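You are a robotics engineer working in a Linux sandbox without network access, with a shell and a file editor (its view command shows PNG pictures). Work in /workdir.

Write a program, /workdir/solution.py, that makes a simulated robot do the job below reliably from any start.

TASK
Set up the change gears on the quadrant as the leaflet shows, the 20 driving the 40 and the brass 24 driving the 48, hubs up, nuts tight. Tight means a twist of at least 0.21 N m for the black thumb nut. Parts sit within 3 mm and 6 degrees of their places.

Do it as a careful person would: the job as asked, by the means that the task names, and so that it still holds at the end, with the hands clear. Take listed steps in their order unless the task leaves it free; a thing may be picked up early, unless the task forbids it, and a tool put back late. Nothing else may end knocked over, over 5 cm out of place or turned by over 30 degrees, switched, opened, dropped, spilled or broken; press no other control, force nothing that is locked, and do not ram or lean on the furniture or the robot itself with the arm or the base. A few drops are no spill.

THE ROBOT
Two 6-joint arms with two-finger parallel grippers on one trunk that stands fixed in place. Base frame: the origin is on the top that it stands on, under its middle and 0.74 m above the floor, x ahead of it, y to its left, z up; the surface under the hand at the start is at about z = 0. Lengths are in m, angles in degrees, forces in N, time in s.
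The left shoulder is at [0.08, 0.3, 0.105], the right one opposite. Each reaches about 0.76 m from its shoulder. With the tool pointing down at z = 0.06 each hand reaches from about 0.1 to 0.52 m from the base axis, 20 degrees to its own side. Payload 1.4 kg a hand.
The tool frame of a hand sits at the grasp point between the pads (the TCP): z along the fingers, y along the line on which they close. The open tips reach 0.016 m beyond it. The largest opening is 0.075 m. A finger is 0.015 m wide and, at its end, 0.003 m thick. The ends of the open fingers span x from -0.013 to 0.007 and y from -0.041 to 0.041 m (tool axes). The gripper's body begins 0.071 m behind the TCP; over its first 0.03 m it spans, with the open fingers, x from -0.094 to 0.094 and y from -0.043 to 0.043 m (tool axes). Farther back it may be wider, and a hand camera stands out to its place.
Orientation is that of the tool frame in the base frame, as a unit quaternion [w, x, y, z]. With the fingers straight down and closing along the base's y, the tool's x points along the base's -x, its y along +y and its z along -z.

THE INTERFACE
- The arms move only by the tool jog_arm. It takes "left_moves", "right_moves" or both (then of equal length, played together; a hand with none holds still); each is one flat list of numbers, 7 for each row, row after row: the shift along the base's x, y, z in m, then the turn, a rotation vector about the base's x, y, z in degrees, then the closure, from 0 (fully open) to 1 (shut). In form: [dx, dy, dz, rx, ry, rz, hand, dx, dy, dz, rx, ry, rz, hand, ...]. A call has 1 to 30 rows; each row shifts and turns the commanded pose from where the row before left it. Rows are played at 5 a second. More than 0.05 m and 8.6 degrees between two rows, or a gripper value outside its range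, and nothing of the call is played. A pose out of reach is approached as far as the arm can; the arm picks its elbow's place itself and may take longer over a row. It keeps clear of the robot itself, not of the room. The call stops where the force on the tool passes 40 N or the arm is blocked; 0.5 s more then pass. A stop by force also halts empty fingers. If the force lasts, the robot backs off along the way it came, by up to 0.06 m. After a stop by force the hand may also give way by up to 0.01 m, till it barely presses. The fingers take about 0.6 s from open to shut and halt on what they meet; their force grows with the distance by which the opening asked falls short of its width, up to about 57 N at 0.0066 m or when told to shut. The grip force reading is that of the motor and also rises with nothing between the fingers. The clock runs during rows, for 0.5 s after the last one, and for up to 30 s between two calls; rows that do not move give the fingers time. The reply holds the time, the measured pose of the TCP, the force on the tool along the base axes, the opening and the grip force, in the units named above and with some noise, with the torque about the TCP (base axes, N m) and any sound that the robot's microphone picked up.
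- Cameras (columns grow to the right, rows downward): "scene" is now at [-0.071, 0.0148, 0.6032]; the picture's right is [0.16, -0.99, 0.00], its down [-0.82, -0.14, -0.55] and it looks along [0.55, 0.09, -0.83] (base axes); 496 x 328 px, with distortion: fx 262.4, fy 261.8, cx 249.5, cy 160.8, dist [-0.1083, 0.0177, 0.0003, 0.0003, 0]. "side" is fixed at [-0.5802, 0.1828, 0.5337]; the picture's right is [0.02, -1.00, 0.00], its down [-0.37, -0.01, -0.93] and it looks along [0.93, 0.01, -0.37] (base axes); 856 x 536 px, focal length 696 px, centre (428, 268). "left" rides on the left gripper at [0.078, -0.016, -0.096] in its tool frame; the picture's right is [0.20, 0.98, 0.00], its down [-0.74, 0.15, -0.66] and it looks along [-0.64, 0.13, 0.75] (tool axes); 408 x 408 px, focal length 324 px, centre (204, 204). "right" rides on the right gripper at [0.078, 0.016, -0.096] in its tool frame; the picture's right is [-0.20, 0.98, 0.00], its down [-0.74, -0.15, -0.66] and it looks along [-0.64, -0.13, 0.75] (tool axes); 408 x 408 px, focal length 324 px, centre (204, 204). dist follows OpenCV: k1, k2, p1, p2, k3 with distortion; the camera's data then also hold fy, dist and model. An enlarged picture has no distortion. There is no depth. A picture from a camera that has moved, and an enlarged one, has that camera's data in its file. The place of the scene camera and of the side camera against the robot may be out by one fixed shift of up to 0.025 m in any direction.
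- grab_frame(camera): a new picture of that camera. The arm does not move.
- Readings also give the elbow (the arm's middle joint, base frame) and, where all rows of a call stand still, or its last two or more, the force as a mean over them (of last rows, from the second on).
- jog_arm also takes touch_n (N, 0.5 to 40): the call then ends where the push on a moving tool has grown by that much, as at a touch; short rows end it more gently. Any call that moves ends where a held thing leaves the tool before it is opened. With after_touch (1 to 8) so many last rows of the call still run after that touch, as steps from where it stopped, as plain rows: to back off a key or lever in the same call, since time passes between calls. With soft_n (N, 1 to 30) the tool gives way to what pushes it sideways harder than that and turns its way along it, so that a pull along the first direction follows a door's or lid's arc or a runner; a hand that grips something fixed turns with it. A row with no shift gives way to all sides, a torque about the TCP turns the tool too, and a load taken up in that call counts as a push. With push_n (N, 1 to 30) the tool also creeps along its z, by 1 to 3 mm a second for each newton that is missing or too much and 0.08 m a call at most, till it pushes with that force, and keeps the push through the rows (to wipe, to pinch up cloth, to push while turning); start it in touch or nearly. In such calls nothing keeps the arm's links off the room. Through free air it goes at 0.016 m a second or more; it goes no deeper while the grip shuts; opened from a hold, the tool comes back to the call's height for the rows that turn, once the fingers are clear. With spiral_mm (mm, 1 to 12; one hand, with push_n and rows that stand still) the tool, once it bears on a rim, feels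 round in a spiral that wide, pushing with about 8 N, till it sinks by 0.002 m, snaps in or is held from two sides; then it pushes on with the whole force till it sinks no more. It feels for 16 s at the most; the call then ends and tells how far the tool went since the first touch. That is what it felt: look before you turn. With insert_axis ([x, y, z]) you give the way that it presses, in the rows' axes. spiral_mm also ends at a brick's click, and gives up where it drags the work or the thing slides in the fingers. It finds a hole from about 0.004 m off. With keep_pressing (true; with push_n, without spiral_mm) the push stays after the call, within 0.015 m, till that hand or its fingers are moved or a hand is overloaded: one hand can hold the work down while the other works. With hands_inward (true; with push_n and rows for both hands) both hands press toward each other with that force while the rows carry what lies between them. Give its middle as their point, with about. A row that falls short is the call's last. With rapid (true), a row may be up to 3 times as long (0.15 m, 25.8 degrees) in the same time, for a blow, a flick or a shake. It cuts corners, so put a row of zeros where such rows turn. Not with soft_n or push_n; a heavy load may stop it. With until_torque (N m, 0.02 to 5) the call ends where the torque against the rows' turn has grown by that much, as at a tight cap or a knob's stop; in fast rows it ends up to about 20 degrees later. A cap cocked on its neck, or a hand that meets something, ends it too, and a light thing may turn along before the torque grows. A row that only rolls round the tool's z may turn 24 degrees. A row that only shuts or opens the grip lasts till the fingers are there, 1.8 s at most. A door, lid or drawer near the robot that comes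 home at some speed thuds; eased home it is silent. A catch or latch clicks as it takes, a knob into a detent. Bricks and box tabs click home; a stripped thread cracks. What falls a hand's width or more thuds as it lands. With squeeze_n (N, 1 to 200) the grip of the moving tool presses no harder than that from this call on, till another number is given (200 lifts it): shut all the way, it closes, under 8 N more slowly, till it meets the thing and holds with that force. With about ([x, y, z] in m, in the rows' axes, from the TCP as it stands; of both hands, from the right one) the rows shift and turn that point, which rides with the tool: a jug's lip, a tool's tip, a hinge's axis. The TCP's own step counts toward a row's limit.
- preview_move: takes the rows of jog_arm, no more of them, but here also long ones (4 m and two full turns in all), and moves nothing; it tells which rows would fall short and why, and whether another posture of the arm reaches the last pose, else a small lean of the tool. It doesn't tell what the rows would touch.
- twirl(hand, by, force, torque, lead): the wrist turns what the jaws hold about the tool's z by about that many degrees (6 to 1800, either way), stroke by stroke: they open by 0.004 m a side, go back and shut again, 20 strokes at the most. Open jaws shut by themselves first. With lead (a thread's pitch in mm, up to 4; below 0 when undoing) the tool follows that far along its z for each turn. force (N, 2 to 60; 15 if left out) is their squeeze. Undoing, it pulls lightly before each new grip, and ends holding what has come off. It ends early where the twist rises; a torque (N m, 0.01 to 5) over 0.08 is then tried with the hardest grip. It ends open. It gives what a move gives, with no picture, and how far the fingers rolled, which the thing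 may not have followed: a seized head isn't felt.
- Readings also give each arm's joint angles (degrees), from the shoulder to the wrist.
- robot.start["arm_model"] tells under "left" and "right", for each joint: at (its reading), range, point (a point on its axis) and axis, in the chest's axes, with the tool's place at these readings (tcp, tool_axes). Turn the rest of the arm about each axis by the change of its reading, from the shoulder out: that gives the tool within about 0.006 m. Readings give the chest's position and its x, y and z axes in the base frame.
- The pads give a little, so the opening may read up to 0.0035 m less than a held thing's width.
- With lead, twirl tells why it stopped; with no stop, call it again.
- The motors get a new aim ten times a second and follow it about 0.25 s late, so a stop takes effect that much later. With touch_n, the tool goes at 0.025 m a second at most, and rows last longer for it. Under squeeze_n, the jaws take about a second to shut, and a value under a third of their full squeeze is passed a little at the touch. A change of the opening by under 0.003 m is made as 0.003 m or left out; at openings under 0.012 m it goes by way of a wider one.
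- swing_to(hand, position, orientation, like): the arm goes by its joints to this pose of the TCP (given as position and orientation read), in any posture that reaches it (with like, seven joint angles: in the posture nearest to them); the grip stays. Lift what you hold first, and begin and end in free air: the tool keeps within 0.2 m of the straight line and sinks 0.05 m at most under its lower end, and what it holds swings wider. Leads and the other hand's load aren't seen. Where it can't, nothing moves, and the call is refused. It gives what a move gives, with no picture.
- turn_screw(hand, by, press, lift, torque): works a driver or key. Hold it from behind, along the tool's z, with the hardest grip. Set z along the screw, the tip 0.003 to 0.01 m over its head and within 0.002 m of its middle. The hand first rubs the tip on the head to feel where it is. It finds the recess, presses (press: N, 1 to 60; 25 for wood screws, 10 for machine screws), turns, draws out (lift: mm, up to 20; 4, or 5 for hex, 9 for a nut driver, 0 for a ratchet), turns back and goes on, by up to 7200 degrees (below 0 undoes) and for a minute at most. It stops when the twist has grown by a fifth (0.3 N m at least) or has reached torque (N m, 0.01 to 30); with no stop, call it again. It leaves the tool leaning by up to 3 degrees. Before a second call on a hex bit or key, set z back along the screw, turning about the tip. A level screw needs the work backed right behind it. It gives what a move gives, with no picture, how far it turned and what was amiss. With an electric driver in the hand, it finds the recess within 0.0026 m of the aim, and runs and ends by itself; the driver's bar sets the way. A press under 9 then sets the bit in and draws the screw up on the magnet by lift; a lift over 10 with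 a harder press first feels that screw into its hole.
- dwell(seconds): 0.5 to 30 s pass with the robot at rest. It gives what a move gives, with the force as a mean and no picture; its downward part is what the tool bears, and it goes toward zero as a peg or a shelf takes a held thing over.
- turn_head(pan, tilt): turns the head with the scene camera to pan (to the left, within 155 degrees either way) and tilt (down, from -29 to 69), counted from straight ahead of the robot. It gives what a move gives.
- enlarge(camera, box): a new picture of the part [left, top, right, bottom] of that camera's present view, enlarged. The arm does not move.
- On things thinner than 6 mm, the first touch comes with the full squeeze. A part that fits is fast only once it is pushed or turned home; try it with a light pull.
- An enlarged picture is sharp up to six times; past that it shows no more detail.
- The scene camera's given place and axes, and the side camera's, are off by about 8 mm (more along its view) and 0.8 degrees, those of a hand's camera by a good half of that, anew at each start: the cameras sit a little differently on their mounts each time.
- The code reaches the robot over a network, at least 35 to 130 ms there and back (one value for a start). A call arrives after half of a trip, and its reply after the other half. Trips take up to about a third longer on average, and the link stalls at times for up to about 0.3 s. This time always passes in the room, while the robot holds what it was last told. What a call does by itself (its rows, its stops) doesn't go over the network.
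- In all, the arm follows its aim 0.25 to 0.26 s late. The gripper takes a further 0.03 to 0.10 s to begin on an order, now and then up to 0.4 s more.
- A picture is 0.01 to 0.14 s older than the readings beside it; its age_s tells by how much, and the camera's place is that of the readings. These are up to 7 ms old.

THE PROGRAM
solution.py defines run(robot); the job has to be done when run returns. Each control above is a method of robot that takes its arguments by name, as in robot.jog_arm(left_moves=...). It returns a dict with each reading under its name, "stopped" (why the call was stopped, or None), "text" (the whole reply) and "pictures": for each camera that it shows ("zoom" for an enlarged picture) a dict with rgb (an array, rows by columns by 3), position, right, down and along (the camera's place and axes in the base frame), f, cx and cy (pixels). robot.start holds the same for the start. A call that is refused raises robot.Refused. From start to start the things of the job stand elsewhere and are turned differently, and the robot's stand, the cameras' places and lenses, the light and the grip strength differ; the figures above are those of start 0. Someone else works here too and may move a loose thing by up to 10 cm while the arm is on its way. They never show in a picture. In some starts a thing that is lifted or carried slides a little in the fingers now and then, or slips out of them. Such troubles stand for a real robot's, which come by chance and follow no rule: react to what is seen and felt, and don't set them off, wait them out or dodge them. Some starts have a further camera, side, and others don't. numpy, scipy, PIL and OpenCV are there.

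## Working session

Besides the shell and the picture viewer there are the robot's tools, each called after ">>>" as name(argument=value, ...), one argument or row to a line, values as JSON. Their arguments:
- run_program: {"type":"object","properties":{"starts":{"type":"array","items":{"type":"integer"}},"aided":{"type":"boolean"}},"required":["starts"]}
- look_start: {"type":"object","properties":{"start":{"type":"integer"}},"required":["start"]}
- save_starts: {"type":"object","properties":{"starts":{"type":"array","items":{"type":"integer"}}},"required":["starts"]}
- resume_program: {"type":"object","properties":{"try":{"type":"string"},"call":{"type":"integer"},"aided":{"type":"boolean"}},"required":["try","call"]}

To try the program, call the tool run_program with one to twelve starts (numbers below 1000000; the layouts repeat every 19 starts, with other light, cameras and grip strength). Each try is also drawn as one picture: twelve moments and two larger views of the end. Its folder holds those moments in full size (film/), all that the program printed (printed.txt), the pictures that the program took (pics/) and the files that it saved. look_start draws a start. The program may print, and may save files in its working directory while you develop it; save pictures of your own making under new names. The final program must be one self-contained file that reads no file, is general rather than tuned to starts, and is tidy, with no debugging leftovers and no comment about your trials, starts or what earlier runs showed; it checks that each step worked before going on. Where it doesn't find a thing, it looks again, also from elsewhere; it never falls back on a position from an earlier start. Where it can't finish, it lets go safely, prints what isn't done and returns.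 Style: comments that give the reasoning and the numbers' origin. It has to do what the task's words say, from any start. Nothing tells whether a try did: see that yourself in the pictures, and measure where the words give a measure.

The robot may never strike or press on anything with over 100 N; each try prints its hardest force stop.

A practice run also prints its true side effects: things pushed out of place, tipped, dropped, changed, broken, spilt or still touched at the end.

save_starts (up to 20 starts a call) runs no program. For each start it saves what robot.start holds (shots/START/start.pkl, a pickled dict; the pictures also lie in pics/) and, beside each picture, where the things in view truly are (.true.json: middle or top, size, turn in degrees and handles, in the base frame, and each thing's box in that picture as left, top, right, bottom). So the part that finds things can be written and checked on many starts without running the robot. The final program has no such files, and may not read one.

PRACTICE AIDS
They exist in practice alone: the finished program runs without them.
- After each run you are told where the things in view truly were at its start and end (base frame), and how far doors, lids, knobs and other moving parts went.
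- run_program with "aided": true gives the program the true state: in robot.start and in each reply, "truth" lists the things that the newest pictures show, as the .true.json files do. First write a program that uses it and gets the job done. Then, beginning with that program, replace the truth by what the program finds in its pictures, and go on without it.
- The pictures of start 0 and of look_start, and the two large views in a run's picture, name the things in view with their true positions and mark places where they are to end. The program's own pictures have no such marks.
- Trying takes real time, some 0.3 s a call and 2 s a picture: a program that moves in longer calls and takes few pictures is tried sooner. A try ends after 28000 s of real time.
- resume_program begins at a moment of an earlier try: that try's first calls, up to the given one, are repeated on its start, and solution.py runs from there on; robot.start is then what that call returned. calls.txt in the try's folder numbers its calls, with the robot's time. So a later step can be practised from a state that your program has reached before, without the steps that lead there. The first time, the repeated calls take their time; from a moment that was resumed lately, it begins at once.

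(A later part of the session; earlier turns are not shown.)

```bash
cd /workdir && cat src/a_geom.py src/b_shapes.py
```

```text
import itertools

import cv2
import numpy as np
from scipy import ndimage
from scipy.optimize import least_squares
from scipy.spatial import cKDTree
from scipy.spatial.transform import Rotation

DEG = np.pi / 180
UP = np.array([0.0, 0.0, 1.0])


class Trouble(Exception):
    """A step did not work and has to be tried afresh."""


# ---------------------------------------------------------------------------
# Poses: 4 x 4 matrices, lengths in mm, angles in radians
# ---------------------------------------------------------------------------

def rot(vector):
    return cv2.Rodrigues(np.array(vector, float))[0]


def rot_log(R):
    return Rotation.from_matrix(R).as_rotvec()


def pose(R=np.eye(3), p=(0, 0, 0)):
    T = np.eye(4)
    T[:3, :3], T[:3, 3] = R, p
    return T


def inv(T):
    return pose(T[:3, :3].T, -T[:3, :3].T @ T[:3, 3])


def upright(p, yaw=0.0):
    return pose(rot(yaw * UP), p)


def yaw_of(T):
    return np.arctan2(T[1, 0], T[0, 0])


def spun(T, yaw):
    """T turned about its own z to that yaw."""
    return T @ upright((0, 0, 0), yaw - yaw_of(T))


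def turn_onto(a, b):
    """The shortest turn that takes the direction a to b."""
    axis = np.cross(a, b)
    sine = np.linalg.norm(axis)
    return np.arctan2(sine, np.dot(a, b)) * (axis / sine if sine > 1e-9 else np.array([1.0, 0, 0]))


def apply(T, points):
    return np.asarray(points, float) @ T[:3, :3].T + T[:3, 3]


def moved(T, shift=(0, 0, 0), turn=(0, 0, 0)):
    """T shifted, and turned about its own origin, both along the outer axes."""
    return pose(rot(turn) @ T[:3, :3], T[:3, 3] + shift)


def offset(A, B):
    """The shift and the turn with which moved() takes A to B."""
    return np.r_[B[:3, 3] - A[:3, 3], rot_log(B[:3, :3] @ A[:3, :3].T)]


def apart(a, b):
    return np.linalg.norm((np.asarray(a) - b)[:2])


def wrap(angle, period=2 * np.pi):
    return (angle + period / 2) % period - period / 2


def hand_axes(yaw, pitch):
    """Tool axes with the fingers closing level, pointing down and by pitch towards yaw."""
    return rot(yaw * UP) @ rot([0, np.pi - pitch, 0])


# ---------------------------------------------------------------------------
# The arm's links, from robot.start["arm_model"] with all joints turned to zero
# ---------------------------------------------------------------------------

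SHOULDER, UPPER_ARM, FOREARM, WRIST = 20.0, 264.0, np.array([-60.0, 0, 245.0]), 74.0
HAND = np.array([44.0, 0, 166.3])
FOREARM_BEND = np.arctan2(FOREARM[0], FOREARM[2])
# The robot's joint ranges, but the elbow stops short of straight, where the arm cannot be steered.
JOINT_LOW = np.radians([-145, -88, 24, -88, -88, -118])
JOINT_HIGH = np.radians([145, 118, 175, 88, 88, 118])


def links(q):
    """Elbow, forearm's end, the wrist's pose and the tool's pose, from the first joint."""
    R = rot(q[0] * UP)
    shoulder = R[:, 0] * SHOULDER
    R = R @ rot([0, q[1], 0])
    elbow = shoulder + R[:, 2] * UPPER_ARM
    R = R @ rot([0, q[2], 0])
    end = elbow + R @ FOREARM
    R = R @ rot([0, q[3], 0])
    wrist = pose(R, end + R[:, 2] * WRIST)
    R = R @ rot([q[4], 0, 0]) @ rot(q[5] * UP)
    return elbow, end, wrist, pose(R, wrist[:3, 3] + R @ HAND)


def joints(T):
    """The inverse of links(). A pose out of reach gives a straight elbow."""
    wrist = T[:3, 3] - T[:3, :3] @ HAND
    heading = np.arctan2(wrist[1], wrist[0])
    M = rot(-heading * UP) @ T[:3, :3]
    pitch = np.arctan2(M[0, 2], M[2, 2]) % (2 * np.pi)
    out = np.hypot(wrist[0], wrist[1]) - SHOULDER - WRIST * np.sin(pitch)
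    up = wrist[2] - WRIST * np.cos(pitch)
    a, b = UPPER_ARM, np.linalg.norm(FOREARM)
    bend = np.arccos(np.clip((out ** 2 + up ** 2 - a * a - b * b) / (2 * a * b), -1, 1))
    shoulder = np.arctan2(out, up) - np.arctan2(b * np.sin(bend), a + b * np.cos(bend))
    elbow = bend - FOREARM_BEND
    return np.array([heading, shoulder, elbow, pitch - shoulder - elbow,
                     -np.arcsin(np.clip(M[1, 2], -1, 1)), np.arctan2(M[1, 0], M[1, 1])])


def joint_margin(q):
    return min((q - JOINT_LOW).min(), (JOINT_HIGH - q).min())


# ---------------------------------------------------------------------------
# What the things look like. All sizes were measured in enlarged pictures.
# ---------------------------------------------------------------------------

SPACING = 1.5  # between the points that stand for an edge


def circle(radius, z, x=0.0, y=0.0):
    """Edge points, one row each: the place and the edge's direction."""
    a = np.linspace(0, 2 * np.pi, max(12, round(2 * np.pi * radius / SPACING)), endpoint=False)
    c, s = np.cos(a), np.sin(a)
    return np.c_[x + radius * c, y + radius * s, z + 0 * a, -s, c, 0 * a]


def line(*corners, spacing=SPACING):
    """Edge points along straight lines from corner to corner."""
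    rows = []
    for a, b in zip(np.array(corners, float), np.array(corners[1:], float)):
        length = np.linalg.norm(b - a)
        count = max(1, round(length / spacing))
        rows += [np.r_[a + (b - a) * (k + 0.5) / count, (b - a) / length] for k in range(count)]
    return np.array(rows)


def place_edges(T, edges):
    return np.c_[apply(T, edges[:, :3]), edges[:, 3:] @ T[:3, :3].T]


class Shape:
    """A turned part, standing on z = 0.

    rings (radius, z) are its circular edges and walls (radius, from z, to z) its outlines.
    underside are the rings that only show when it has fallen over.
    tubes (inner radius, outer radius, from z, to z) fill it, and hide what is behind them.
    marks are the edges that depend on how it is turned; the key or keyway is along +x.
    slabs (pose, half length, half width, radius added all round, from z, to z) fill what is not round.
    """

    def __init__(self, name, rings=(), underside=(), walls=(), tubes=(), marks=(), slabs=(), colour="grey", teeth=0,
                 width=0.0, grip_z=0.0, waist=(0.0, 0.0), squeeze=25):
        self.name, self.walls, self.tubes, self.colour, self.teeth = name, walls, tubes, colour, teeth
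        self.rings, self.underside = (np.vstack([np.empty((0, 6))] + [circle(*ring) for ring in group])
                                      for group in (rings, underside))
        self.marks = np.vstack([np.empty((0, 6)), *marks])
        self.solids = [(np.eye(4), 0, 0, *tube[1:]) for tube in tubes] + list(slabs)
        self.radius = max([np.hypot(*solid[1:3]) + solid[3] for solid in self.solids], default=0)
        self.height = max([solid[5] for solid in self.solids], default=0)
        self.hulls = []  # point sets whose convex hulls fill it
        for T, x, y, radius, low, high in self.solids:
            points = np.vstack([circle(max(radius, 1), z)[:, :3] for z in (low, high)])
            self.hulls.append(apply(T, points + np.sign(points) * [x, y, 0]))
        # Where it is gripped: the width there, the height of the finger tips, the force in N.
        self.width, self.grip_z, self.squeeze = width, grip_z, squeeze
        self.waist = waist  # for a part that has fallen over: the width there, and where along its axis that is


# The keyway's mouth, and the foot of its 1 mm chamfer.
KEYWAY = np.vstack([line((9.6, 4, 20), (13.1, 4, 20), (13.1, -4, 20), (9.6, -4, 20), spacing=0.8),
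                    line((9, 3, 19), (12.1, 3, 19), (12.1, -3, 19), (9, -3, 19), spacing=0.8)])
KEY = np.vstack([line((11.9, y, 5), (11.9, y, 37.5), (9.1, y, 40.3)) for y in (-2.27, 2.27)]
                + [line((x, -2.2, z), (x, 2.2, z), spacing=0.7) for x, z in ((11.9, 37.5), (9.1, 40.3))])
TEETH_TOP = 11.0


def tooth_edges(count):
    """The teeth seen on the gear's face. Module 2: the pitch radius in mm is the tooth count."""
    flank = [(count - 2.2, 1.7), (count, 1.25), (count + 1.85, 0.55)]
    corners = flank + [(x, -y) for x, y in flank[::-1]]
    tooth = line(*[(x, y, TEETH_TOP - 0.25) for x, y in corners], spacing=3)
    root = np.array([[count - 2.7, 0, TEETH_TOP - 0.25, 0, 1, 0]])
    pitch = 2 * np.pi / count
    tooth = np.vstack([tooth, place_edges(upright((0, 0, 0), pitch / 2), root)])
    return np.vstack([place_edges(upright((0, 0, 0), k * pitch), tooth) for k in range(count)])


def gear(count, colour="grey"):
    return Shape(f"{count}-tooth gear",
                 rings=[(15.4, TEETH_TOP), (15.4, 19.55), (14.95, 20), (10.25, 20), (9.25, 19)],
                 underside=[(10.25, 0), (9.25, 1)], walls=[(15.4, 12, 19)],
                 tubes=[(9.25, count + 2, 0, TEETH_TOP - 0.3), (9.25, 15.4, 0, 19), (10.25, 14.95, 19, 20)],
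                 marks=[tooth_edges(count)], colour=colour, teeth=count,
                 width=31, grip_z=TEETH_TOP + 1.5, waist=(2 * count + 3.5, 6), squeeze=50 if count > 30 else 35)


GEAR_20, GEAR_24, GEAR_32, GEAR_40, GEAR_48 = gear(20), gear(24, "warm"), gear(32), gear(40), gear(48)
BUSH = Shape("bush", rings=[(13, 0.5), (13, 3.6), (9.05, 4), (9, 43.1), (8.2, 44), (7.2, 44), (6.2, 43)],
             walls=[(9, 6, 42)], tubes=[(6.2, 13, 0, 3.6), (6.2, 9, 0, 43), (7.2, 8.2, 43, 44)],
             underside=[(12.5, 0), (7.2, 0), (6.2, 1)], marks=[KEY], colour="warm", width=18, grip_z=20,
             waist=(18, 28))
SPACER = Shape("spacer", rings=[(16, 0.45), (16, 19.55), (15.55, 20), (10.25, 20), (9.25, 19)],
               walls=[(16, 1, 19)], tubes=[(9.25, 16, 0, 19), (10.25, 15.55, 19, 20)],
               underside=[(15.55, 0), (10.25, 0), (9.25, 1)], marks=[KEYWAY], colour="red", width=32, grip_z=6,
               waist=(32, 11))
WASHER = Shape("washer", rings=[(14, 0.4), (14, 4.6), (13.6, 5), (4.96, 5), (4.34, 4.4)],
               tubes=[(4.34, 14, 0, 4.4), (4.96, 13.6, 4.4, 5)], underside=[(13.6, 0), (4.96, 0), (4.34, 0.6)],
               width=28, grip_z=0.8, waist=(28, 2.5))
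NUT = Shape("nut", rings=[(13.8, 6.8), (13.8, 17.3), (13.2, 18), (5.2, 18), (4.2, 17)],
            walls=[(13.9, 8, 16.5)], tubes=[(4.2, 9, 0, 6.8), (4.2, 13.8, 6.8, 17), (5.2, 13.2, 17, 18)],
            underside=[(13.2, 6.6), (9, 6.6), (9, 0.3), (5.2, 0), (4.2, 1)], width=28, grip_z=6.5,
            waist=(28, 12))
PEG_SEAT = 20.0  # a washer on the peg strip lies this high

# A stud stands on its collar: a 12 mm shaft, then an M8 thread.
SHOULDER_Z, STUD_TOP = 44.0, 60.6
STUD = Shape("stud", rings=[(15, -0.55), (6.1, 0), (6.1, SHOULDER_Z), (2.9, STUD_TOP)],
             walls=[(6, 2, 42), (3.85, 47, 58)],
             tubes=[(0, 15, -4, -0.6), (0, 6, 0, SHOULDER_Z), (0, 3.85, SHOULDER_Z, 59.5), (0, 2.9, 59.5, STUD_TOP)])

# The quadrant's frame has its origin on the collar of the middle stud.
COLLAR_Z = 35.0  # above the table
STUDS = {"A": (60.4, 0.0, 0.0), "B": (0.0, 0.0, 0.0), "C": (-64.53, -32.82, 0.0)}
PLATE_Z = -4.1
PLATE_CORNERS = [(60.4, 0, 24), (0, 0, 30), (-64.53, -32.82, 30), (11.55, -42.45, 23.8)]  # x, y, radius


def plate_edges():
    """The outline of the quadrant's plate, which wraps its four round corners, and the hole in it."""
    corners = np.vstack([circle(r, PLATE_Z, x, y) for x, y, r in PLATE_CORNERS])[:, :2]
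    hull = cv2.convexHull(corners.astype(np.float32))[:, 0]
    outline = line(*[(x, y, PLATE_Z) for x, y in (*hull, hull[0])])
    return np.vstack([outline[::2], circle(12.7, PLATE_Z, *PLATE_CORNERS[3][:2])])


PLATE = Shape("plate", marks=[plate_edges()],
              slabs=[(upright((x, y, 0)), 0, 0, radius, -16, PLATE_Z) for x, y, radius in PLATE_CORNERS]
              + [(upright((-2, -16.4, 0), 14.7 * DEG), 40, 9, 26, -16, PLATE_Z),
                 (upright((-4.5, 0, 0), 14.7 * DEG), 65, 50, 0, -COLLAR_Z, -26)])  # the last is its foot
STRIP = Shape("peg strip", slabs=[(np.eye(4), 70, 22, 0, 0, PEG_SEAT)], colour="warm")
# The leaflet's frame is at the middle of its lower edge, with x pointing behind it.
LEAFLET_WIDTH = 420
LEAFLET = Shape("leaflet", slabs=[(pose(rot([0, -62 * DEG, 0])) @ upright((150, 0, 0)), 150, LEAFLET_WIDTH / 2, 0, -5, 0),
                                  (upright((96, 0, 0)), 96, LEAFLET_WIDTH / 2, 0, 0, 5)])

# The robot's own mast, which leans back by 11 degrees, and the foot of an arm.
MAST = Shape("mast", tubes=[(0, 52, 0, 55), (0, 42, 0, 110)],
             slabs=[(pose(rot([0, -11 * DEG, 0]), (0, 0, 90)), 0, 0, 24, 0, 350)])
ARM_FOOT = Shape("arm's foot", tubes=[(0, 55, 0, 150)], slabs=[(np.eye(4), 38, 102, 0, 0, 5)])
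WALL = Shape("wall", slabs=[(upright((500, 0, 0)), 500, 2000, 0, 0, 2000)])
UNKNOWN = Shape("unknown thing", tubes=[(0, 50, 0, 44)])
# Hands travel above the tallest loose part, wherever someone may have put it.
LAYER = Shape("loose parts", slabs=[(np.eye(4), 2000, 2000, 0, 0, 44)])

# The fingers in the tool's frame, with y counted from the gripping face.
TIP_Z, TIP_X, TIP_BACK = 12.5, 5.8, -6.2
FINGER_BACK = [(TIP_BACK, 0, TIP_Z), (-10.1, 0, 8.5), (-20.5, 0, -4), (-35.3, 0, -25)]
FINGER_FRONT = [(TIP_X, 0, TIP_Z), (TIP_X, 2.5, TIP_Z), (TIP_X, 4.9, 0), (TIP_X, 7.5, -15)]
FINGER_ROOT = [(TIP_X, 0, -60), (TIP_X, 25, -60), (-70, 0, -55), (-70, 25, -60)]


def finger(points, side, opening):
    return [(x, side * (y + opening / 2), z) for x, y, z in points]


class Thing:
    """A shape at a pose. Its marks count only when it is known how it is turned."""

    def __init__(self, shape, T, turned=False):
        self.shape, self.T, self.turned = shape, T, turned
        self.surveyed = False  # whether the head measured its place, together with its neighbours'
        self.fallen = False  # whether it may be tilted or lie on something; of a held part, whether its pose is lost
        self.relays = 0  # how often it was moved nearer

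    @property
    def place(self):
        return self.T[:3, 3]

    @property
    def middle(self):
        return apply(self.T, UP * self.shape.height / 2)

    @property
    def bottom(self):
        return np.vstack(self.hulls())[:, 2].min()

    @property
    def toppled(self):
        return self.T[2, 2] < np.cos(40 * DEG)

    @property
    def width(self):
        return self.shape.waist[0] if self.toppled else self.shape.width

    def solids(self):
        """Its solids in the world. A fallen part counts as the upright cylinder round it."""
        if not self.fallen:
            return [(self.T @ T, *size) for T, *size in self.shape.solids]
        points = np.vstack(self.hulls()) - self.middle
        return [(upright(self.middle), 0, 0, np.hypot(*points.T[:2]).max(), points[:, 2].min(), points[:, 2].max())]

    def edges(self, eye):
        x, y, z = apply(inv(self.T), eye)
        rows = [self.shape.rings] + [self.shape.underside] * int(z < 0)
        if self.turned:  # teeth show on whichever face is towards the eye
            rows.append(self.shape.marks * (1, 1, z > 0 or not self.shape.teeth, 1, 1, 1))
        for radius, low, high in self.shape.walls:
            for side in (-1, 1):
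                a = np.arctan2(y, x) + side * np.arccos(min(1, radius / np.hypot(x, y)))
                rows.append(line(*[(radius * np.cos(a), radius * np.sin(a), z) for z in (low, high)]))
        return place_edges(self.T, np.vstack(rows))

    def hides(self, points, eye):
        """Whether the ray from each point to the eye runs through one of the tubes."""
        start = apply(inv(self.T), points)
        ray = apply(inv(self.T), eye) - start
        ray[np.abs(ray) < 1e-9] = 1e-9
        nearest = -(start[:, :2] * ray[:, :2]).sum(1) / (ray[:, :2] ** 2).sum(1)
        hidden = np.zeros(len(points), bool)
        for inner, outer, low, high in self.shape.tubes:
            a, b = np.sort(np.clip([(z - start[:, 2]) / ray[:, 2] for z in (low + 0.05, high - 0.05)], 0, 1), 0)
            r = [np.hypot(*(start[:, :2] + t[:, None] * ray[:, :2]).T) for t in (a, b, np.clip(nearest, a, b))]
            hidden |= (b > a) & (r[2] < outer - 0.05) & (np.maximum(r[0], r[1]) > inner + 0.05)
        return hidden

    def hulls(self):
        return [apply(self.T, points) for points in self.shape.hulls]


def resting(shape, turn):
    """The pose of a part that is turned so, with its middle over the origin and its lowest point on the table."""
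    thing = Thing(shape, pose(rot(turn)))
    return moved(thing.T, -np.r_[thing.middle[:2], thing.bottom])


def visible_edges(things, eye, others=()):
    edges = np.vstack([thing.edges(eye) for thing in things])
    for thing in (*things, *others):
        edges = edges[~thing.hides(edges[:, :3], eye)]
    return edges
```

```bash
cd /workdir && cat src/c_vision.py src/d_survey.py
```

```text
# ---------------------------------------------------------------------------
# Pictures
# ---------------------------------------------------------------------------

# Materials by log(red / green) and log(blue / green), counted from the green cloth of the same
# picture, which takes out the camera's colour cast. "warm" is wood, copper and brass.
MATERIALS = [("cloth", 0.03, 0.01), ("grey", 0.19, 0.15), ("grey", 0.25, 0.25),
             ("olive", 0.2, -0.08), ("olive", 0.16, -0.25), ("red", 0.95, -0.05), ("red", 0.68, 0.12),
             ("warm", 0.47, -0.15), ("warm", 0.62, -0.4), ("warm", 0.4, -0.6)]
DIRECTIONS = 12  # bins for the direction of an edge


class View:
    """A picture, and the pose T of its camera: x to the right, y down, z along the view."""

    def __init__(self, picture, T):
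        self.rgb, self.f, self.T = picture["rgb"], picture["f"], T
        self.centre = np.array([picture["cx"], picture["cy"]]) - 0.5
        self.size = np.array(self.rgb.shape[1::-1])
        self.covered = np.zeros(self.rgb.shape[:2], np.uint8)
        # The square root gives edges in shadow as much weight as bright ones.
        self.root = np.sqrt(self.rgb.astype(np.float32) + 4)
        self.others = ()  # things that may hide what is being fitted
        self.cache = {}

    @property
    def eye(self):
        return self.T[:3, 3]

    def pixels(self, points):
        X = apply(inv(self.T), points)
        return self.centre + self.f * X[..., :2] / np.maximum(X[..., 2:], 1)

    def ground(self, pixels, z):
        """The points at height z that the pixels show."""
        rays = np.insert((np.asarray(pixels) - self.centre) / self.f, 2, 1, -1) @ self.T[:3, :3].T
        return self.eye + rays * (z - self.eye[2]) / np.minimum(rays[..., 2:], -0.01)

    def mm_per_pixel(self, point):
        return max(apply(inv(self.T), point)[2], 30) / self.f

    def project(self, edges):
        """Pixels of edge points, and the directions across the edge there."""
        u = self.pixels(edges[:, :3])
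        along = self.pixels(edges[:, :3] + 0.01 * edges[:, 3:]) - u
        return u, along[:, ::-1] * [1, -1] / (np.linalg.norm(along, axis=1, keepdims=True) + 1e-12)

    def paint(self, image, hulls, corner=(0, 0), value=1):
        for points in hulls:
            points = points[apply(inv(self.T), points)[:, 2] > 15]
            if len(points) > 2:
                hull = cv2.convexHull(np.round(8 * (self.pixels(points) - corner)).astype(np.int32))
                cv2.fillConvexPoly(image, hull, value, shift=3)
        return image

    def cover(self, hulls):
        """Marks what stands in the way, with a rim of four pixels."""
        self.covered |= cv2.dilate(self.paint(np.zeros_like(self.covered), hulls), np.ones((9, 9)))

    def shows(self, pixels):
        x, y = np.clip(np.round(pixels), 0, self.size - 1).astype(int).T
        return ((pixels > 3) & (pixels < self.size - 4)).all(1) & (self.covered[y, x] == 0)

    def slopes(self, blur, scale=1.0):
        """Gradients of the three colours along x and y, in units of the picture's own grain."""
        if (blur, scale) not in self.cache:
            image = cv2.resize(self.root, None, fx=scale, fy=scale, interpolation=cv2.INTER_AREA)
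            image = cv2.GaussianBlur(image, (0, 0), blur)
            g = np.dstack([cv2.Sobel(image, cv2.CV_32F, *order, ksize=1) / 2 for order in ((1, 0), (0, 1))])
            grain = np.percentile(np.linalg.norm(g[::3, ::3], axis=2), 35)
            self.cache[blur, scale] = g / max(grain, 0.02)
        return self.cache[blur, scale]

    def across(self, pixels, normals, steps, blur=0.8):
        """Edge strength along the normals, averaged over three pixels of the edge's length."""
        g, total = self.slopes(blur), 0
        for k in (-1.5, 0, 1.5):
            start = pixels + k * normals[:, ::-1] * [-1, 1]
            at = (start[:, None] + normals[:, None] * steps[:, None]).astype(np.float32)
            for i in (0, 1):
                part = np.ascontiguousarray(g[..., 3 * i:3 * i + 3])
                total = total + cv2.remap(part, at, None, cv2.INTER_LINEAR) * normals[:, i, None, None]
        return np.linalg.norm(total, axis=2) / 3

    def edge_maps(self, scale):
        """For each direction, 0 to 1: how clearly an edge across it passes each pixel."""
        if scale not in self.cache:
            g = self.slopes(0.9, scale)
            G = [np.linalg.norm(g[..., :3] * np.float32(np.cos(a)) + g[..., 3:] * np.float32(np.sin(a)), axis=2)
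                 for a in np.arange(DIRECTIONS) * np.pi / DIRECTIONS]
            G = [np.maximum(G[k] - G[k - DIRECTIONS // 2], 0) for k in range(DIRECTIONS)]
            self.cache[scale] = np.array([cv2.GaussianBlur(e / (e + 3), (0, 0), 0.7) for e in G])
        return self.cache[scale]

    def chroma(self):
        L = np.log(cv2.GaussianBlur(self.rgb.astype(np.float32), (0, 0), 1.2) + 3)
        return L[..., [0, 2]] - L[..., 1:2]

    def material(self, name):
        """Where the picture shows that material. An eighth of the picture has to be cloth."""
        if "material" not in self.cache:
            chroma = self.chroma()
            lit = chroma[self.rgb[..., 1] > 25]
            chroma -= np.median(lit[lit[:, 0] <= np.percentile(lit[:, 0], 20)], 0) if len(lit) else 0
            self.cache["material"] = np.argmin([((chroma - np.float32(m[1:])) ** 2).sum(2) for m in MATERIALS], 0)
        return np.array([m[0] == name for m in MATERIALS], np.uint8)[self.cache["material"]]


def slider(view, scale, reach):
    """A function that tells how well the scaled picture bears out some edges, at each shift by up to reach."""
    maps, side = np.pad(view.edge_maps(scale), ((0, 0), (reach + 1,) * 2, (reach + 1,) * 2)), 2 * reach + 1

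    def slide(edges):
        u, n = view.project(edges)
        seen = view.shows(u)
        bins = np.round(np.arctan2(n[seen, 1], n[seen, 0]) / np.pi * DIRECTIONS).astype(int) % DIRECTIONS
        corners = np.round((u[seen] + 0.5) * scale - 0.5).astype(int) + 1
        return sum(maps[k, y:y + side, x:x + side] for k, (x, y) in zip(bins, corners)) / (seen.sum() + 10)

    return slide


def search(view, guesses, pivot, spread, grain):
    """Tries each guess (a set of edges) at every shift in the picture, in steps of grain mm.

    Returns the index of the best guess and its shift in the world.
    """
    mm = view.mm_per_pixel(pivot)
    scale = min(1.0, 2 ** (round(2 * np.log2(mm / grain)) / 2))
    reach = int(2.5 * spread * scale / mm) + 2
    slide = slider(view, scale, reach)
    steps = np.arange(-reach, reach + 1) * mm / scale
    penalty = 0.01 * (steps ** 2 + steps[:, None] ** 2) / (spread + grain) ** 2
    best = (-1.0, 0, np.zeros(3))
    for index, edges in enumerate(guesses):
        score = slide(edges) - penalty
        if score.max() > best[0]:
            y, x = np.unravel_index(score.argmax(), score.shape)
            best = (score.max(), index, view.T[:3, :2] @ steps[[x, y]])
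    return best[1:]


class Fit:
    """Moves things, as one body, onto the edges in a picture.

    expected is where the body's frame T should be, and sigma its doubt (shift, then turn).
    The result is T, its covariance, and the share of the edges that the picture bears out.
    """

    def __init__(self, view, things, T, expected, sigma):
        local = [(thing, inv(T) @ thing.T) for thing in things]
        mm = view.mm_per_pixel(T[:3, 3])
        # Blur and chamfers leave the apparent size in doubt by about 0.15 mm, and with it the range.
        # A seventh unknown, a false shift along the line of sight, takes that up.
        size = np.std(visible_edges(things, view.eye)[:, :3], 0).max() * 1.4
        sight = (T[:3, 3] - view.eye) * 0.15 / size
        prior = np.diag(1 / np.r_[sigma, 1.0] ** 2)
        x = np.r_[offset(expected, T), 0.0]
        H, self.share = prior, 0.0
        for window in (1.0, 0.8, 0.6, 0.45, 0.3, 0.3, 0.3):
            seeming = moved(expected, x[:3] + x[6] * sight, x[3:6])
            edges = visible_edges([Thing(t.shape, seeming @ L, t.turned) for t, L in local], view.eye, view.others)
            u, n = view.project(edges)
            seen = view.shows(u)
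            if seen.sum() < 20:
                break
            P, u, n = edges[seen, :3], u[seen], n[seen]
            reach = max(window / mm, 1.5 + 1.5 * window)
            miss, weight = nearest_edges(view, u, n, reach)
            weight /= (1 + (miss / (0.35 * reach)) ** 2) ** 2
            normal = np.stack([((view.pixels(P + 0.01 * e) - u) * n).sum(1) / 0.01 for e in np.eye(3)], 1)
            J = np.c_[normal, np.cross(P - seeming[:3, 3], normal), normal @ sight]
            # Neighbouring points err together, so four of them count as one measurement.
            Jw = J * (weight / 4 / (0.3 ** 2 + (0.05 / mm) ** 2))[:, None]
            H = Jw.T @ J + prior
            x += np.linalg.solve(H, Jw.T @ miss - prior @ x)
            self.share = weight.mean()
        self.T, self.covariance = moved(expected, x[:3], x[3:6]), np.linalg.inv(H)[:6, :6]
        self.seeming = moved(self.T, x[6] * sight)


def nearest_edges(view, pixels, normals, reach):
    """How far along its normal each pixel is from an edge, and how clear that edge is, 0 to 1."""
    steps = np.arange(-np.ceil(reach) - 1, np.ceil(reach) + 1.1, 0.5)
    g = view.across(pixels, normals, steps)
    peaks = g[:, 1:-1] * ((g[:, 1:-1] >= g[:, 2:]) & (g[:, 1:-1] > g[:, :-2]))
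    i = (np.minimum(peaks, 10) * np.exp(-(steps[1:-1] / reach) ** 2)).argmax(1)
    k = np.arange(len(pixels))
    a, b, c = g[k, i], g[k, i + 1], g[k, i + 2]
    between = np.clip(0.25 * (a - c) / np.minimum(a - 2 * b + c, -1e-6), -0.5, 0.5)
    return steps[i + 1] + between, np.clip((peaks[k, i] - 1) / 3, 0, 1)


def locate(view, things, T, sigma, turns=(0.0,)):
    """Searches for a body whose frame is about T, at each of the turns about its axis, and fits it."""
    def body(frame):
        return [Thing(thing.shape, frame @ inv(T) @ thing.T, thing.turned) for thing in things]

    def outline(frame):
        edges = visible_edges(body(frame), view.eye, view.others)
        return place_edges(inv(frame), edges[::len(edges) // 400 + 1])

    sight = T[:3, 3] - view.eye
    points = visible_edges(things, view.eye)[:, :3]
    size = np.linalg.norm(points - points.mean(0), axis=1).max()
    # Shifts across the view are all tried. Range and turns are tried in steps that halve each round.
    spread = max(sigma[:3])
    steps = 1.2 * np.array([np.linalg.norm(sight * sigma[:3]) / (sight @ sight), *sigma[3:]])
    frames = [T @ upright((0, 0, 0), turn) for turn in turns]
    expected = None
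    while expected is None or size * steps.max() > 0.4:
        grain = max(0.3, spread / 15, size * steps.max() / 2.5)
        grid = list(itertools.product(*[(0, -step, step) if size * step > 0.8 * grain else (0,) for step in steps]))
        trials = [(moved(frame, sight * d, turn), edges) for frame, edges in zip(frames, map(outline, frames))
                  for d, *turn in grid]
        index, shift = search(view, [place_edges(*trial) for trial in trials], T[:3, 3], spread, grain)
        expected = frames[index // len(grid)] if expected is None else expected
        frames, spread, steps = [moved(trials[index][0], shift)], max(spread / 3, 1), steps * 0.6
    return Fit(view, body(frames[0]), frames[0], expected, sigma)


def locate_part(view, part, sigma, others=()):
    """Fits a part among others that stay put. A gear's teeth only tell its yaw to within a tooth."""
    teeth = part.shape.teeth
    turns = np.arange(-3, 3) * np.pi / 3 / teeth if teeth and not part.turned else (0.0,)
    view.others = others
    return locate(view, [Thing(part.shape, part.T, bool(teeth))], part.T, np.array(sigma), turns)


def edge_strength(view, edges):
    """0 to 1 for each edge point; not a number where the picture does not show it."""
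    if not len(edges):
        return np.empty(0)
    u, n = view.project(edges)
    g = view.across(u, n, np.array([-1.0, 0, 1]) * max(0.7, 0.15 / view.mm_per_pixel(edges[0, :3]))).max(1)
    return np.where(view.shows(u), g / (g + 4), np.nan)


def key_scores(view, thing, others, yaws):
    """For each yaw, 0 to 1: how well the picture shows the thing's key or keyway there."""
    mm = view.mm_per_pixel(thing.place)
    plain, across = view.project(visible_edges([Thing(thing.shape, thing.T), *others], view.eye))
    tree = cKDTree(plain)
    frames = [spun(thing.T, yaw) for yaw in yaws]
    marks = KEY if thing.shape is BUSH else KEYWAY
    edges = np.vstack([place_edges(T, marks) for T in frames])
    strength = edge_strength(view, edges)
    for other in (thing, *others):
        strength[other.hides(edges[:, :3], view.eye)] = np.nan
    # An edge that runs along one of the round edges would be there without the key, too.
    u, n = view.project(edges)
    distance, k = tree.query(u)
    strength[(distance * mm < 1.2) & (np.abs(((u - plain[k]) * across[k]).sum(1)) * mm < 0.5)
             & (np.abs((n * across[k]).sum(1)) > 0.9)] = np.nan
    strength = strength.reshape(len(yaws), -1)
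    scores = np.nansum(strength, 1) / (np.isfinite(strength).sum(1) + 0.25 * len(marks))
    if thing.shape is BUSH:
        return scores
    # The notch also differs in colour from the face round it. Closing wipes out a printed number's strokes.
    notch = [(x, y, 20) for x in (10.4, 11.1, 11.8) for y in (-2, -1, 0, 1, 2)]
    u = view.pixels(np.array([apply(T, notch) for T in frames])).astype(np.float32)
    wiped = cv2.morphologyEx(cv2.GaussianBlur(view.root, (0, 0), 0.7), cv2.MORPH_CLOSE, np.ones((int(1 / mm) + 1,) * 2))
    colours = cv2.remap(wiped, u, None, cv2.INTER_LINEAR)
    contrast = np.median(np.linalg.norm(colours - np.median(colours, (0, 1)), axis=2), 1)
    return scores * np.sqrt(ndimage.maximum_filter1d(contrast, len(yaws) // 15 | 1, mode="wrap") / contrast.max())


def key_yaw(view, thing, others=(), roughly=False):
    """The direction of the key or keyway, if the picture leaves no doubt. A gear's lies under a tooth."""
    yaws = yaw_of(thing.T) + np.linspace(0, 2 * np.pi, thing.shape.teeth or 240, endpoint=False)
    scores = key_scores(view, thing, others, yaws)
    best = yaws[scores.argmax()]
    rival = scores[np.abs(wrap(yaws - best)) > 25 * DEG].max()
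    if thing.shape is BUSH:
        # A bare wall scores up to 0.34. From the side, a key's direction only shows to about 20 degrees.
        aside = abs(wrap(best - np.arctan2(*(view.eye - thing.place)[1::-1])))
        if roughly and aside < 95 * DEG and scores.max() > 0.41:
            return best
        if aside > 75 * DEG or scores.max() < 0.35:
            return None
    return best if scores.max() > max(0.15, 1.35 * rival) else None
# ---------------------------------------------------------------------------
# Finding things on the table by their outline against the cloth
# ---------------------------------------------------------------------------

def quadrant_things(T):
    return [Thing(PLATE, T, True)] + [Thing(STUD, T @ upright(place)) for place in STUDS.values()]


def stitch(whole, tiles, zoom):
    """One large picture from enlarged tiles, which all share the axes of the whole one."""
    f, centre = whole["f"] * zoom, np.array([whole["cx"], whole["cy"]]) * zoom
    size = tuple(int(side * zoom) for side in whole["rgb"].shape[1::-1])
    rgb = np.zeros((size[1], size[0], 3), np.uint8)
    for tile in (whole, *tiles):
        scale = f / tile["f"]
        x, y = centre - 0.5 - scale * (np.array([tile["cx"], tile["cy"]]) - 0.5)
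        cv2.warpAffine(tile["rgb"], np.array([[scale, 0, x], [0, scale, y]]), size, rgb,
                       cv2.INTER_LINEAR, cv2.BORDER_TRANSPARENT)
    return dict(whole, rgb=rgb, f=f, cx=centre[0], cy=centre[1])


def from_above(view, image, z=0.0, step=4.0):
    """The image laid onto the level z, and the points that its pixels stand for."""
    x, y = np.meshgrid(np.arange(-200, 1000, step), np.arange(-700, 900, step), indexing="ij")
    points = np.dstack([x, y, z + 0 * x])
    return cv2.remap(image, view.pixels(points).astype(np.float32), None, cv2.INTER_NEAREST), points


def largest_patch(mask):
    labels, count = ndimage.label(mask)
    return labels == 1 + np.bincount(labels.ravel(), minlength=count + 2)[1:].argmax()


def find_quadrant(view):
    """The plate is the only large olive patch that lies within the cloth."""
    cloth, points = from_above(view, view.material("cloth"), COLLAR_Z)
    olive = from_above(view, view.material("olive"), COLLAR_Z)[0]
    olive = largest_patch(ndimage.binary_opening(olive & ndimage.binary_fill_holes(cloth), iterations=2))
    if olive.sum() < 100:
        return None
    # The plate's middle is 15 mm from the middle stud, in a direction that is not known yet.
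    T = upright(points[olive].mean(0))
    T = locate(view, quadrant_things(T), T, np.array([20, 20, 3, 0.01, 0.01, 0.05]), np.arange(0, 360, 5) * DEG).T
    for _ in range(2):
        fit = locate(view, quadrant_things(T), T, np.array([12, 12, 18, 0.014, 0.014, 0.05]))
        T = fit.T
    return fit


def find_leaflet(view):
    """The leaflet's lower edge has bright paper behind it, and cloth before it and past both ends."""
    cloth, points = from_above(view, view.material("cloth").astype(np.float32))
    light = from_above(view, view.rgb[..., 1].astype(np.float32))[0]
    paper = (1 - cloth) * (light > 1.15 * np.median(light[cloth > 0]))
    x, y = np.mgrid[-240:241:4, -240:241:4]
    best = (0.0, None)
    for yaw in np.arange(-90, 90, 1.5) * DEG:
        behind, along = x * np.cos(yaw) + y * np.sin(yaw), np.abs(y * np.cos(yaw) - x * np.sin(yaw))
        within = along < LEAFLET_WIDTH / 2
        bands = [(paper, within & (behind > 0) & (behind < 16)), (cloth, within & (behind < 0) & (behind > -12)),
                 (cloth, ~within & (along < LEAFLET_WIDTH / 2 + 24) & (behind > 0) & (behind < 12))]
        score = sum(cv2.filter2D(image, -1, np.float32(band / band.sum())) for image, band in bands) / 3
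        if score.max() > best[0]:
            best = (score.max(), upright(points.reshape(-1, 3)[score.argmax()], yaw))
    return [Thing(LEAFLET, best[1])] if best[0] > 0.7 else []


def find_table(view):
    """The corners of the cloth's outline."""
    cloth, points = from_above(view, view.material("cloth"))
    cloth = points[largest_patch(ndimage.binary_opening(cloth, iterations=3))]
    return cv2.approxPolyDP(cv2.convexHull(cloth[:, :2].astype(np.float32)), 8, True)[:, 0]


def outline_scores(view, thing, reach):
    """Slides the thing's outline over the picture, by up to reach pixels either way.

    The score is 1 where its material fills the outline and a 4 mm band round it has none.
    """
    name = thing.shape.colour
    if name not in view.cache:
        view.cache[name] = (view.material(name) - np.float32(0.5)) * (view.covered == 0)
    hulls = thing.hulls()
    u = view.pixels(np.vstack(hulls))
    band = int(np.ceil(4 / view.mm_per_pixel(thing.place)))
    corner = np.floor(u.min(0)).astype(int) - band - 1
    size = np.ceil(u.max(0)).astype(int) + band + 2 - corner
    if size.max() > view.size.max():
        return np.zeros((2 * reach + 1,) * 2)
    inside = view.paint(np.zeros(size[::-1], np.uint8), hulls, corner)
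    ring = cv2.dilate(inside, cv2.getStructuringElement(cv2.MORPH_ELLIPSE, (2 * band + 1,) * 2)) - inside
    window = cv2.warpAffine(view.cache[name], np.c_[np.eye(2), reach - corner], tuple(size + 2 * reach),
                            flags=cv2.INTER_NEAREST)
    return cv2.matchTemplate(window, np.float32(inside / inside.sum() - ring / ring.sum()), cv2.TM_CCORR)


def match_outline(view, thing, reach):
    """The best places for the thing within reach pixels, with their scores."""
    score, middle = outline_scores(view, thing, reach), thing.middle
    peaks = score >= ndimage.maximum_filter(score, 3 * int(np.ceil(4 / view.mm_per_pixel(middle))))
    found = []
    for y, x in np.argwhere(peaks & (score > 0.25)):
        shift = view.ground(view.pixels(middle) + (x - reach, y - reach), middle[2]) - middle
        found.append((float(score[y, x]), Thing(thing.shape, moved(thing.T, shift))))
    return sorted(found, key=lambda pair: -pair[0])[:4]


def sightings(view, shape, wanted, z=0.0, yaws=(0.0,), tilt=0.0):
    """Scored things of that shape at height z, best first, from wherever wanted(place, give) holds."""
    # Over a step of 7 degrees the outline changes little.
    step = int(0.12 * view.f)
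    mask = view.material(shape.colour) * (view.covered == 0)
    rest = Thing(shape, resting(shape, (0, tilt, 0)))
    found = []
    for x, y in itertools.product(*[range(step // 2, side, step) for side in view.size]):
        place = view.ground((x, y), z + rest.middle[2]) * [1, 1, 0] + UP * z
        near = mask[max(y - step, 0):y + step, max(x - step, 0):x + step]
        if near.sum() < 30 or not wanted(place, 2 * step * view.mm_per_pixel(place)):
            continue
        for yaw in yaws:
            for _, thing in match_outline(view, Thing(shape, upright(place, yaw) @ rest.T), step // 2 + 2):
                found += match_outline(view, thing, step // 6)[:1]
    return sorted([pair for pair in found if wanted(pair[1].place, 0)], key=lambda pair: -pair[0])


def fallen_sightings(view, shape, wanted, z=0.0):
    """Like sightings(). Only a bush's outline changes much when it falls over."""
    lying = sightings(view, shape, wanted, z, np.arange(0, 360, 20) * DEG, 95 * DEG) if shape is BUSH else []
    return sorted(sightings(view, shape, wanted, z) + lying, key=lambda pair: -pair[0])


def find_strip(view, wanted):
    """The washers hide part of its wood, so it scores less than other things."""
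    found = sightings(view, STRIP, wanted, yaws=np.arange(0, 180, 10) * DEG)
    if not found or found[0][0] < 0.4:
        return None
    turned = [Thing(STRIP, moved(found[0][1].T, turn=UP * angle * DEG)) for angle in range(-6, 7, 2)]
    return max((pair for strip in turned for pair in match_outline(view, strip, 12)), key=lambda pair: pair[0])[1]


def shade_fits(view, thing):
    """Nuts and washers are alike in size and hue, but a washer is lighter than the cloth and a nut is not."""
    if thing.shape not in (NUT, WASHER):
        return True
    inside = view.paint(np.zeros_like(view.covered), thing.hulls())
    around = cv2.dilate(inside, np.ones((25, 25))) & view.material("cloth")
    light = around.any() and np.median(view.rgb[inside > 0]) > 1.2 * np.median(view.rgb[around > 0])
    return light == (thing.shape is WASHER)


def distinct_edges(view, thing, others=()):
    """The thing's edge points, 1.5 mm apart as seen: rings that are seen edge on would else count many times."""
    edges = visible_edges([thing], view.eye, others)
    cells = np.round(view.pixels(edges[:, :3]) * view.mm_per_pixel(thing.place) / SPACING)
    return edges[np.unique(cells, axis=0, return_index=True)[1]]


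def tumbled_guesses(wide, view, shape, middle):
    """The likeliest poses of a part that is about on the line of sight to middle, any way round.

    They are judged by the outline in the wide view, and by the edges in the enlarged view.
    """
    # Shifts are tried in ten steps of 0.9 mm either way.
    slide, reach = slider(view, view.mm_per_pixel(middle) / 0.9, 10), round(9 / wide.mm_per_pixel(middle))
    # 400 axes on a spiral lie about 10 degrees apart. Spacers and washers are the same at both ends.
    z, a = np.linspace(1, -1, 400), np.arange(400) * 137.5 * DEG
    axes = np.c_[np.sqrt(1 - z * z) * np.cos(a), np.sqrt(1 - z * z) * np.sin(a), z]
    trials = []
    for axis in axes[np.abs(z) > 0.7 if shape.teeth else z > -0.1 if shape in (SPACER, WASHER) else z > -2]:
        rest = Thing(shape, resting(shape, turn_onto(UP, axis)))
        things = [Thing(shape, moved(rest.T, view.ground(view.pixels(middle), level + rest.middle[2]) - rest.middle))
                  for level in range(0, 71, 10)]
        edges = place_edges(inv(things[0].T), distinct_edges(view, things[0]))
        for thing in things:
            score = slide(place_edges(thing.T, edges)) + cv2.resize(outline_scores(wide, thing, reach), (21, 21)) / 2
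            y, x = np.unravel_index(score.argmax(), score.shape)
            step = 0.9 * wide.mm_per_pixel(thing.middle) / wide.mm_per_pixel(middle)
            trials.append((score[y, x], moved(thing.T, view.T[:3, :2] @ (x - 10, y - 10) * step)))
    guesses = []
    for _, T in sorted(trials, key=lambda pair: -pair[0]):
        if len(guesses) < 5 and all(T[:3, 2] @ G[:3, 2] < np.cos(18 * DEG) or abs(T[2, 3] - G[2, 3]) > 16 for G in guesses):
            guesses.append(T)
    return guesses


def locate_tumbled(wide, view, rough, others, guesses=()):
    """The fit of a part that may lie any way round and at any height near the rough one, or None."""
    shape, best = rough.shape, (0.0, None)
    for T in [*guesses, rough.T, *tumbled_guesses(wide, view, shape, rough.middle)]:
        fit = locate_part(view, Thing(shape, T), (4, 4, 4, 0.08, 0.08, 0.08), others)
        part = Thing(shape, fit.seeming, bool(shape.teeth))
        strength = edge_strength(view, distinct_edges(view, part, others))
        count = np.isfinite(strength).sum()
        # Clutter rates up to about 0.68. Among the poses that rate higher, the one that explains most edges wins.
        rating = np.nansum(strength) / (count + 10) + outline_scores(wide, part, 3).max() / 4
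        if rating > 0.68 and fit.share > 0.3 and part.bottom > -12 and count > len(distinct_edges(view, part)) / 2:
            best = max(best, ((rating - 0.5) * count, fit), key=lambda pair: pair[0])
    return best[1]
```

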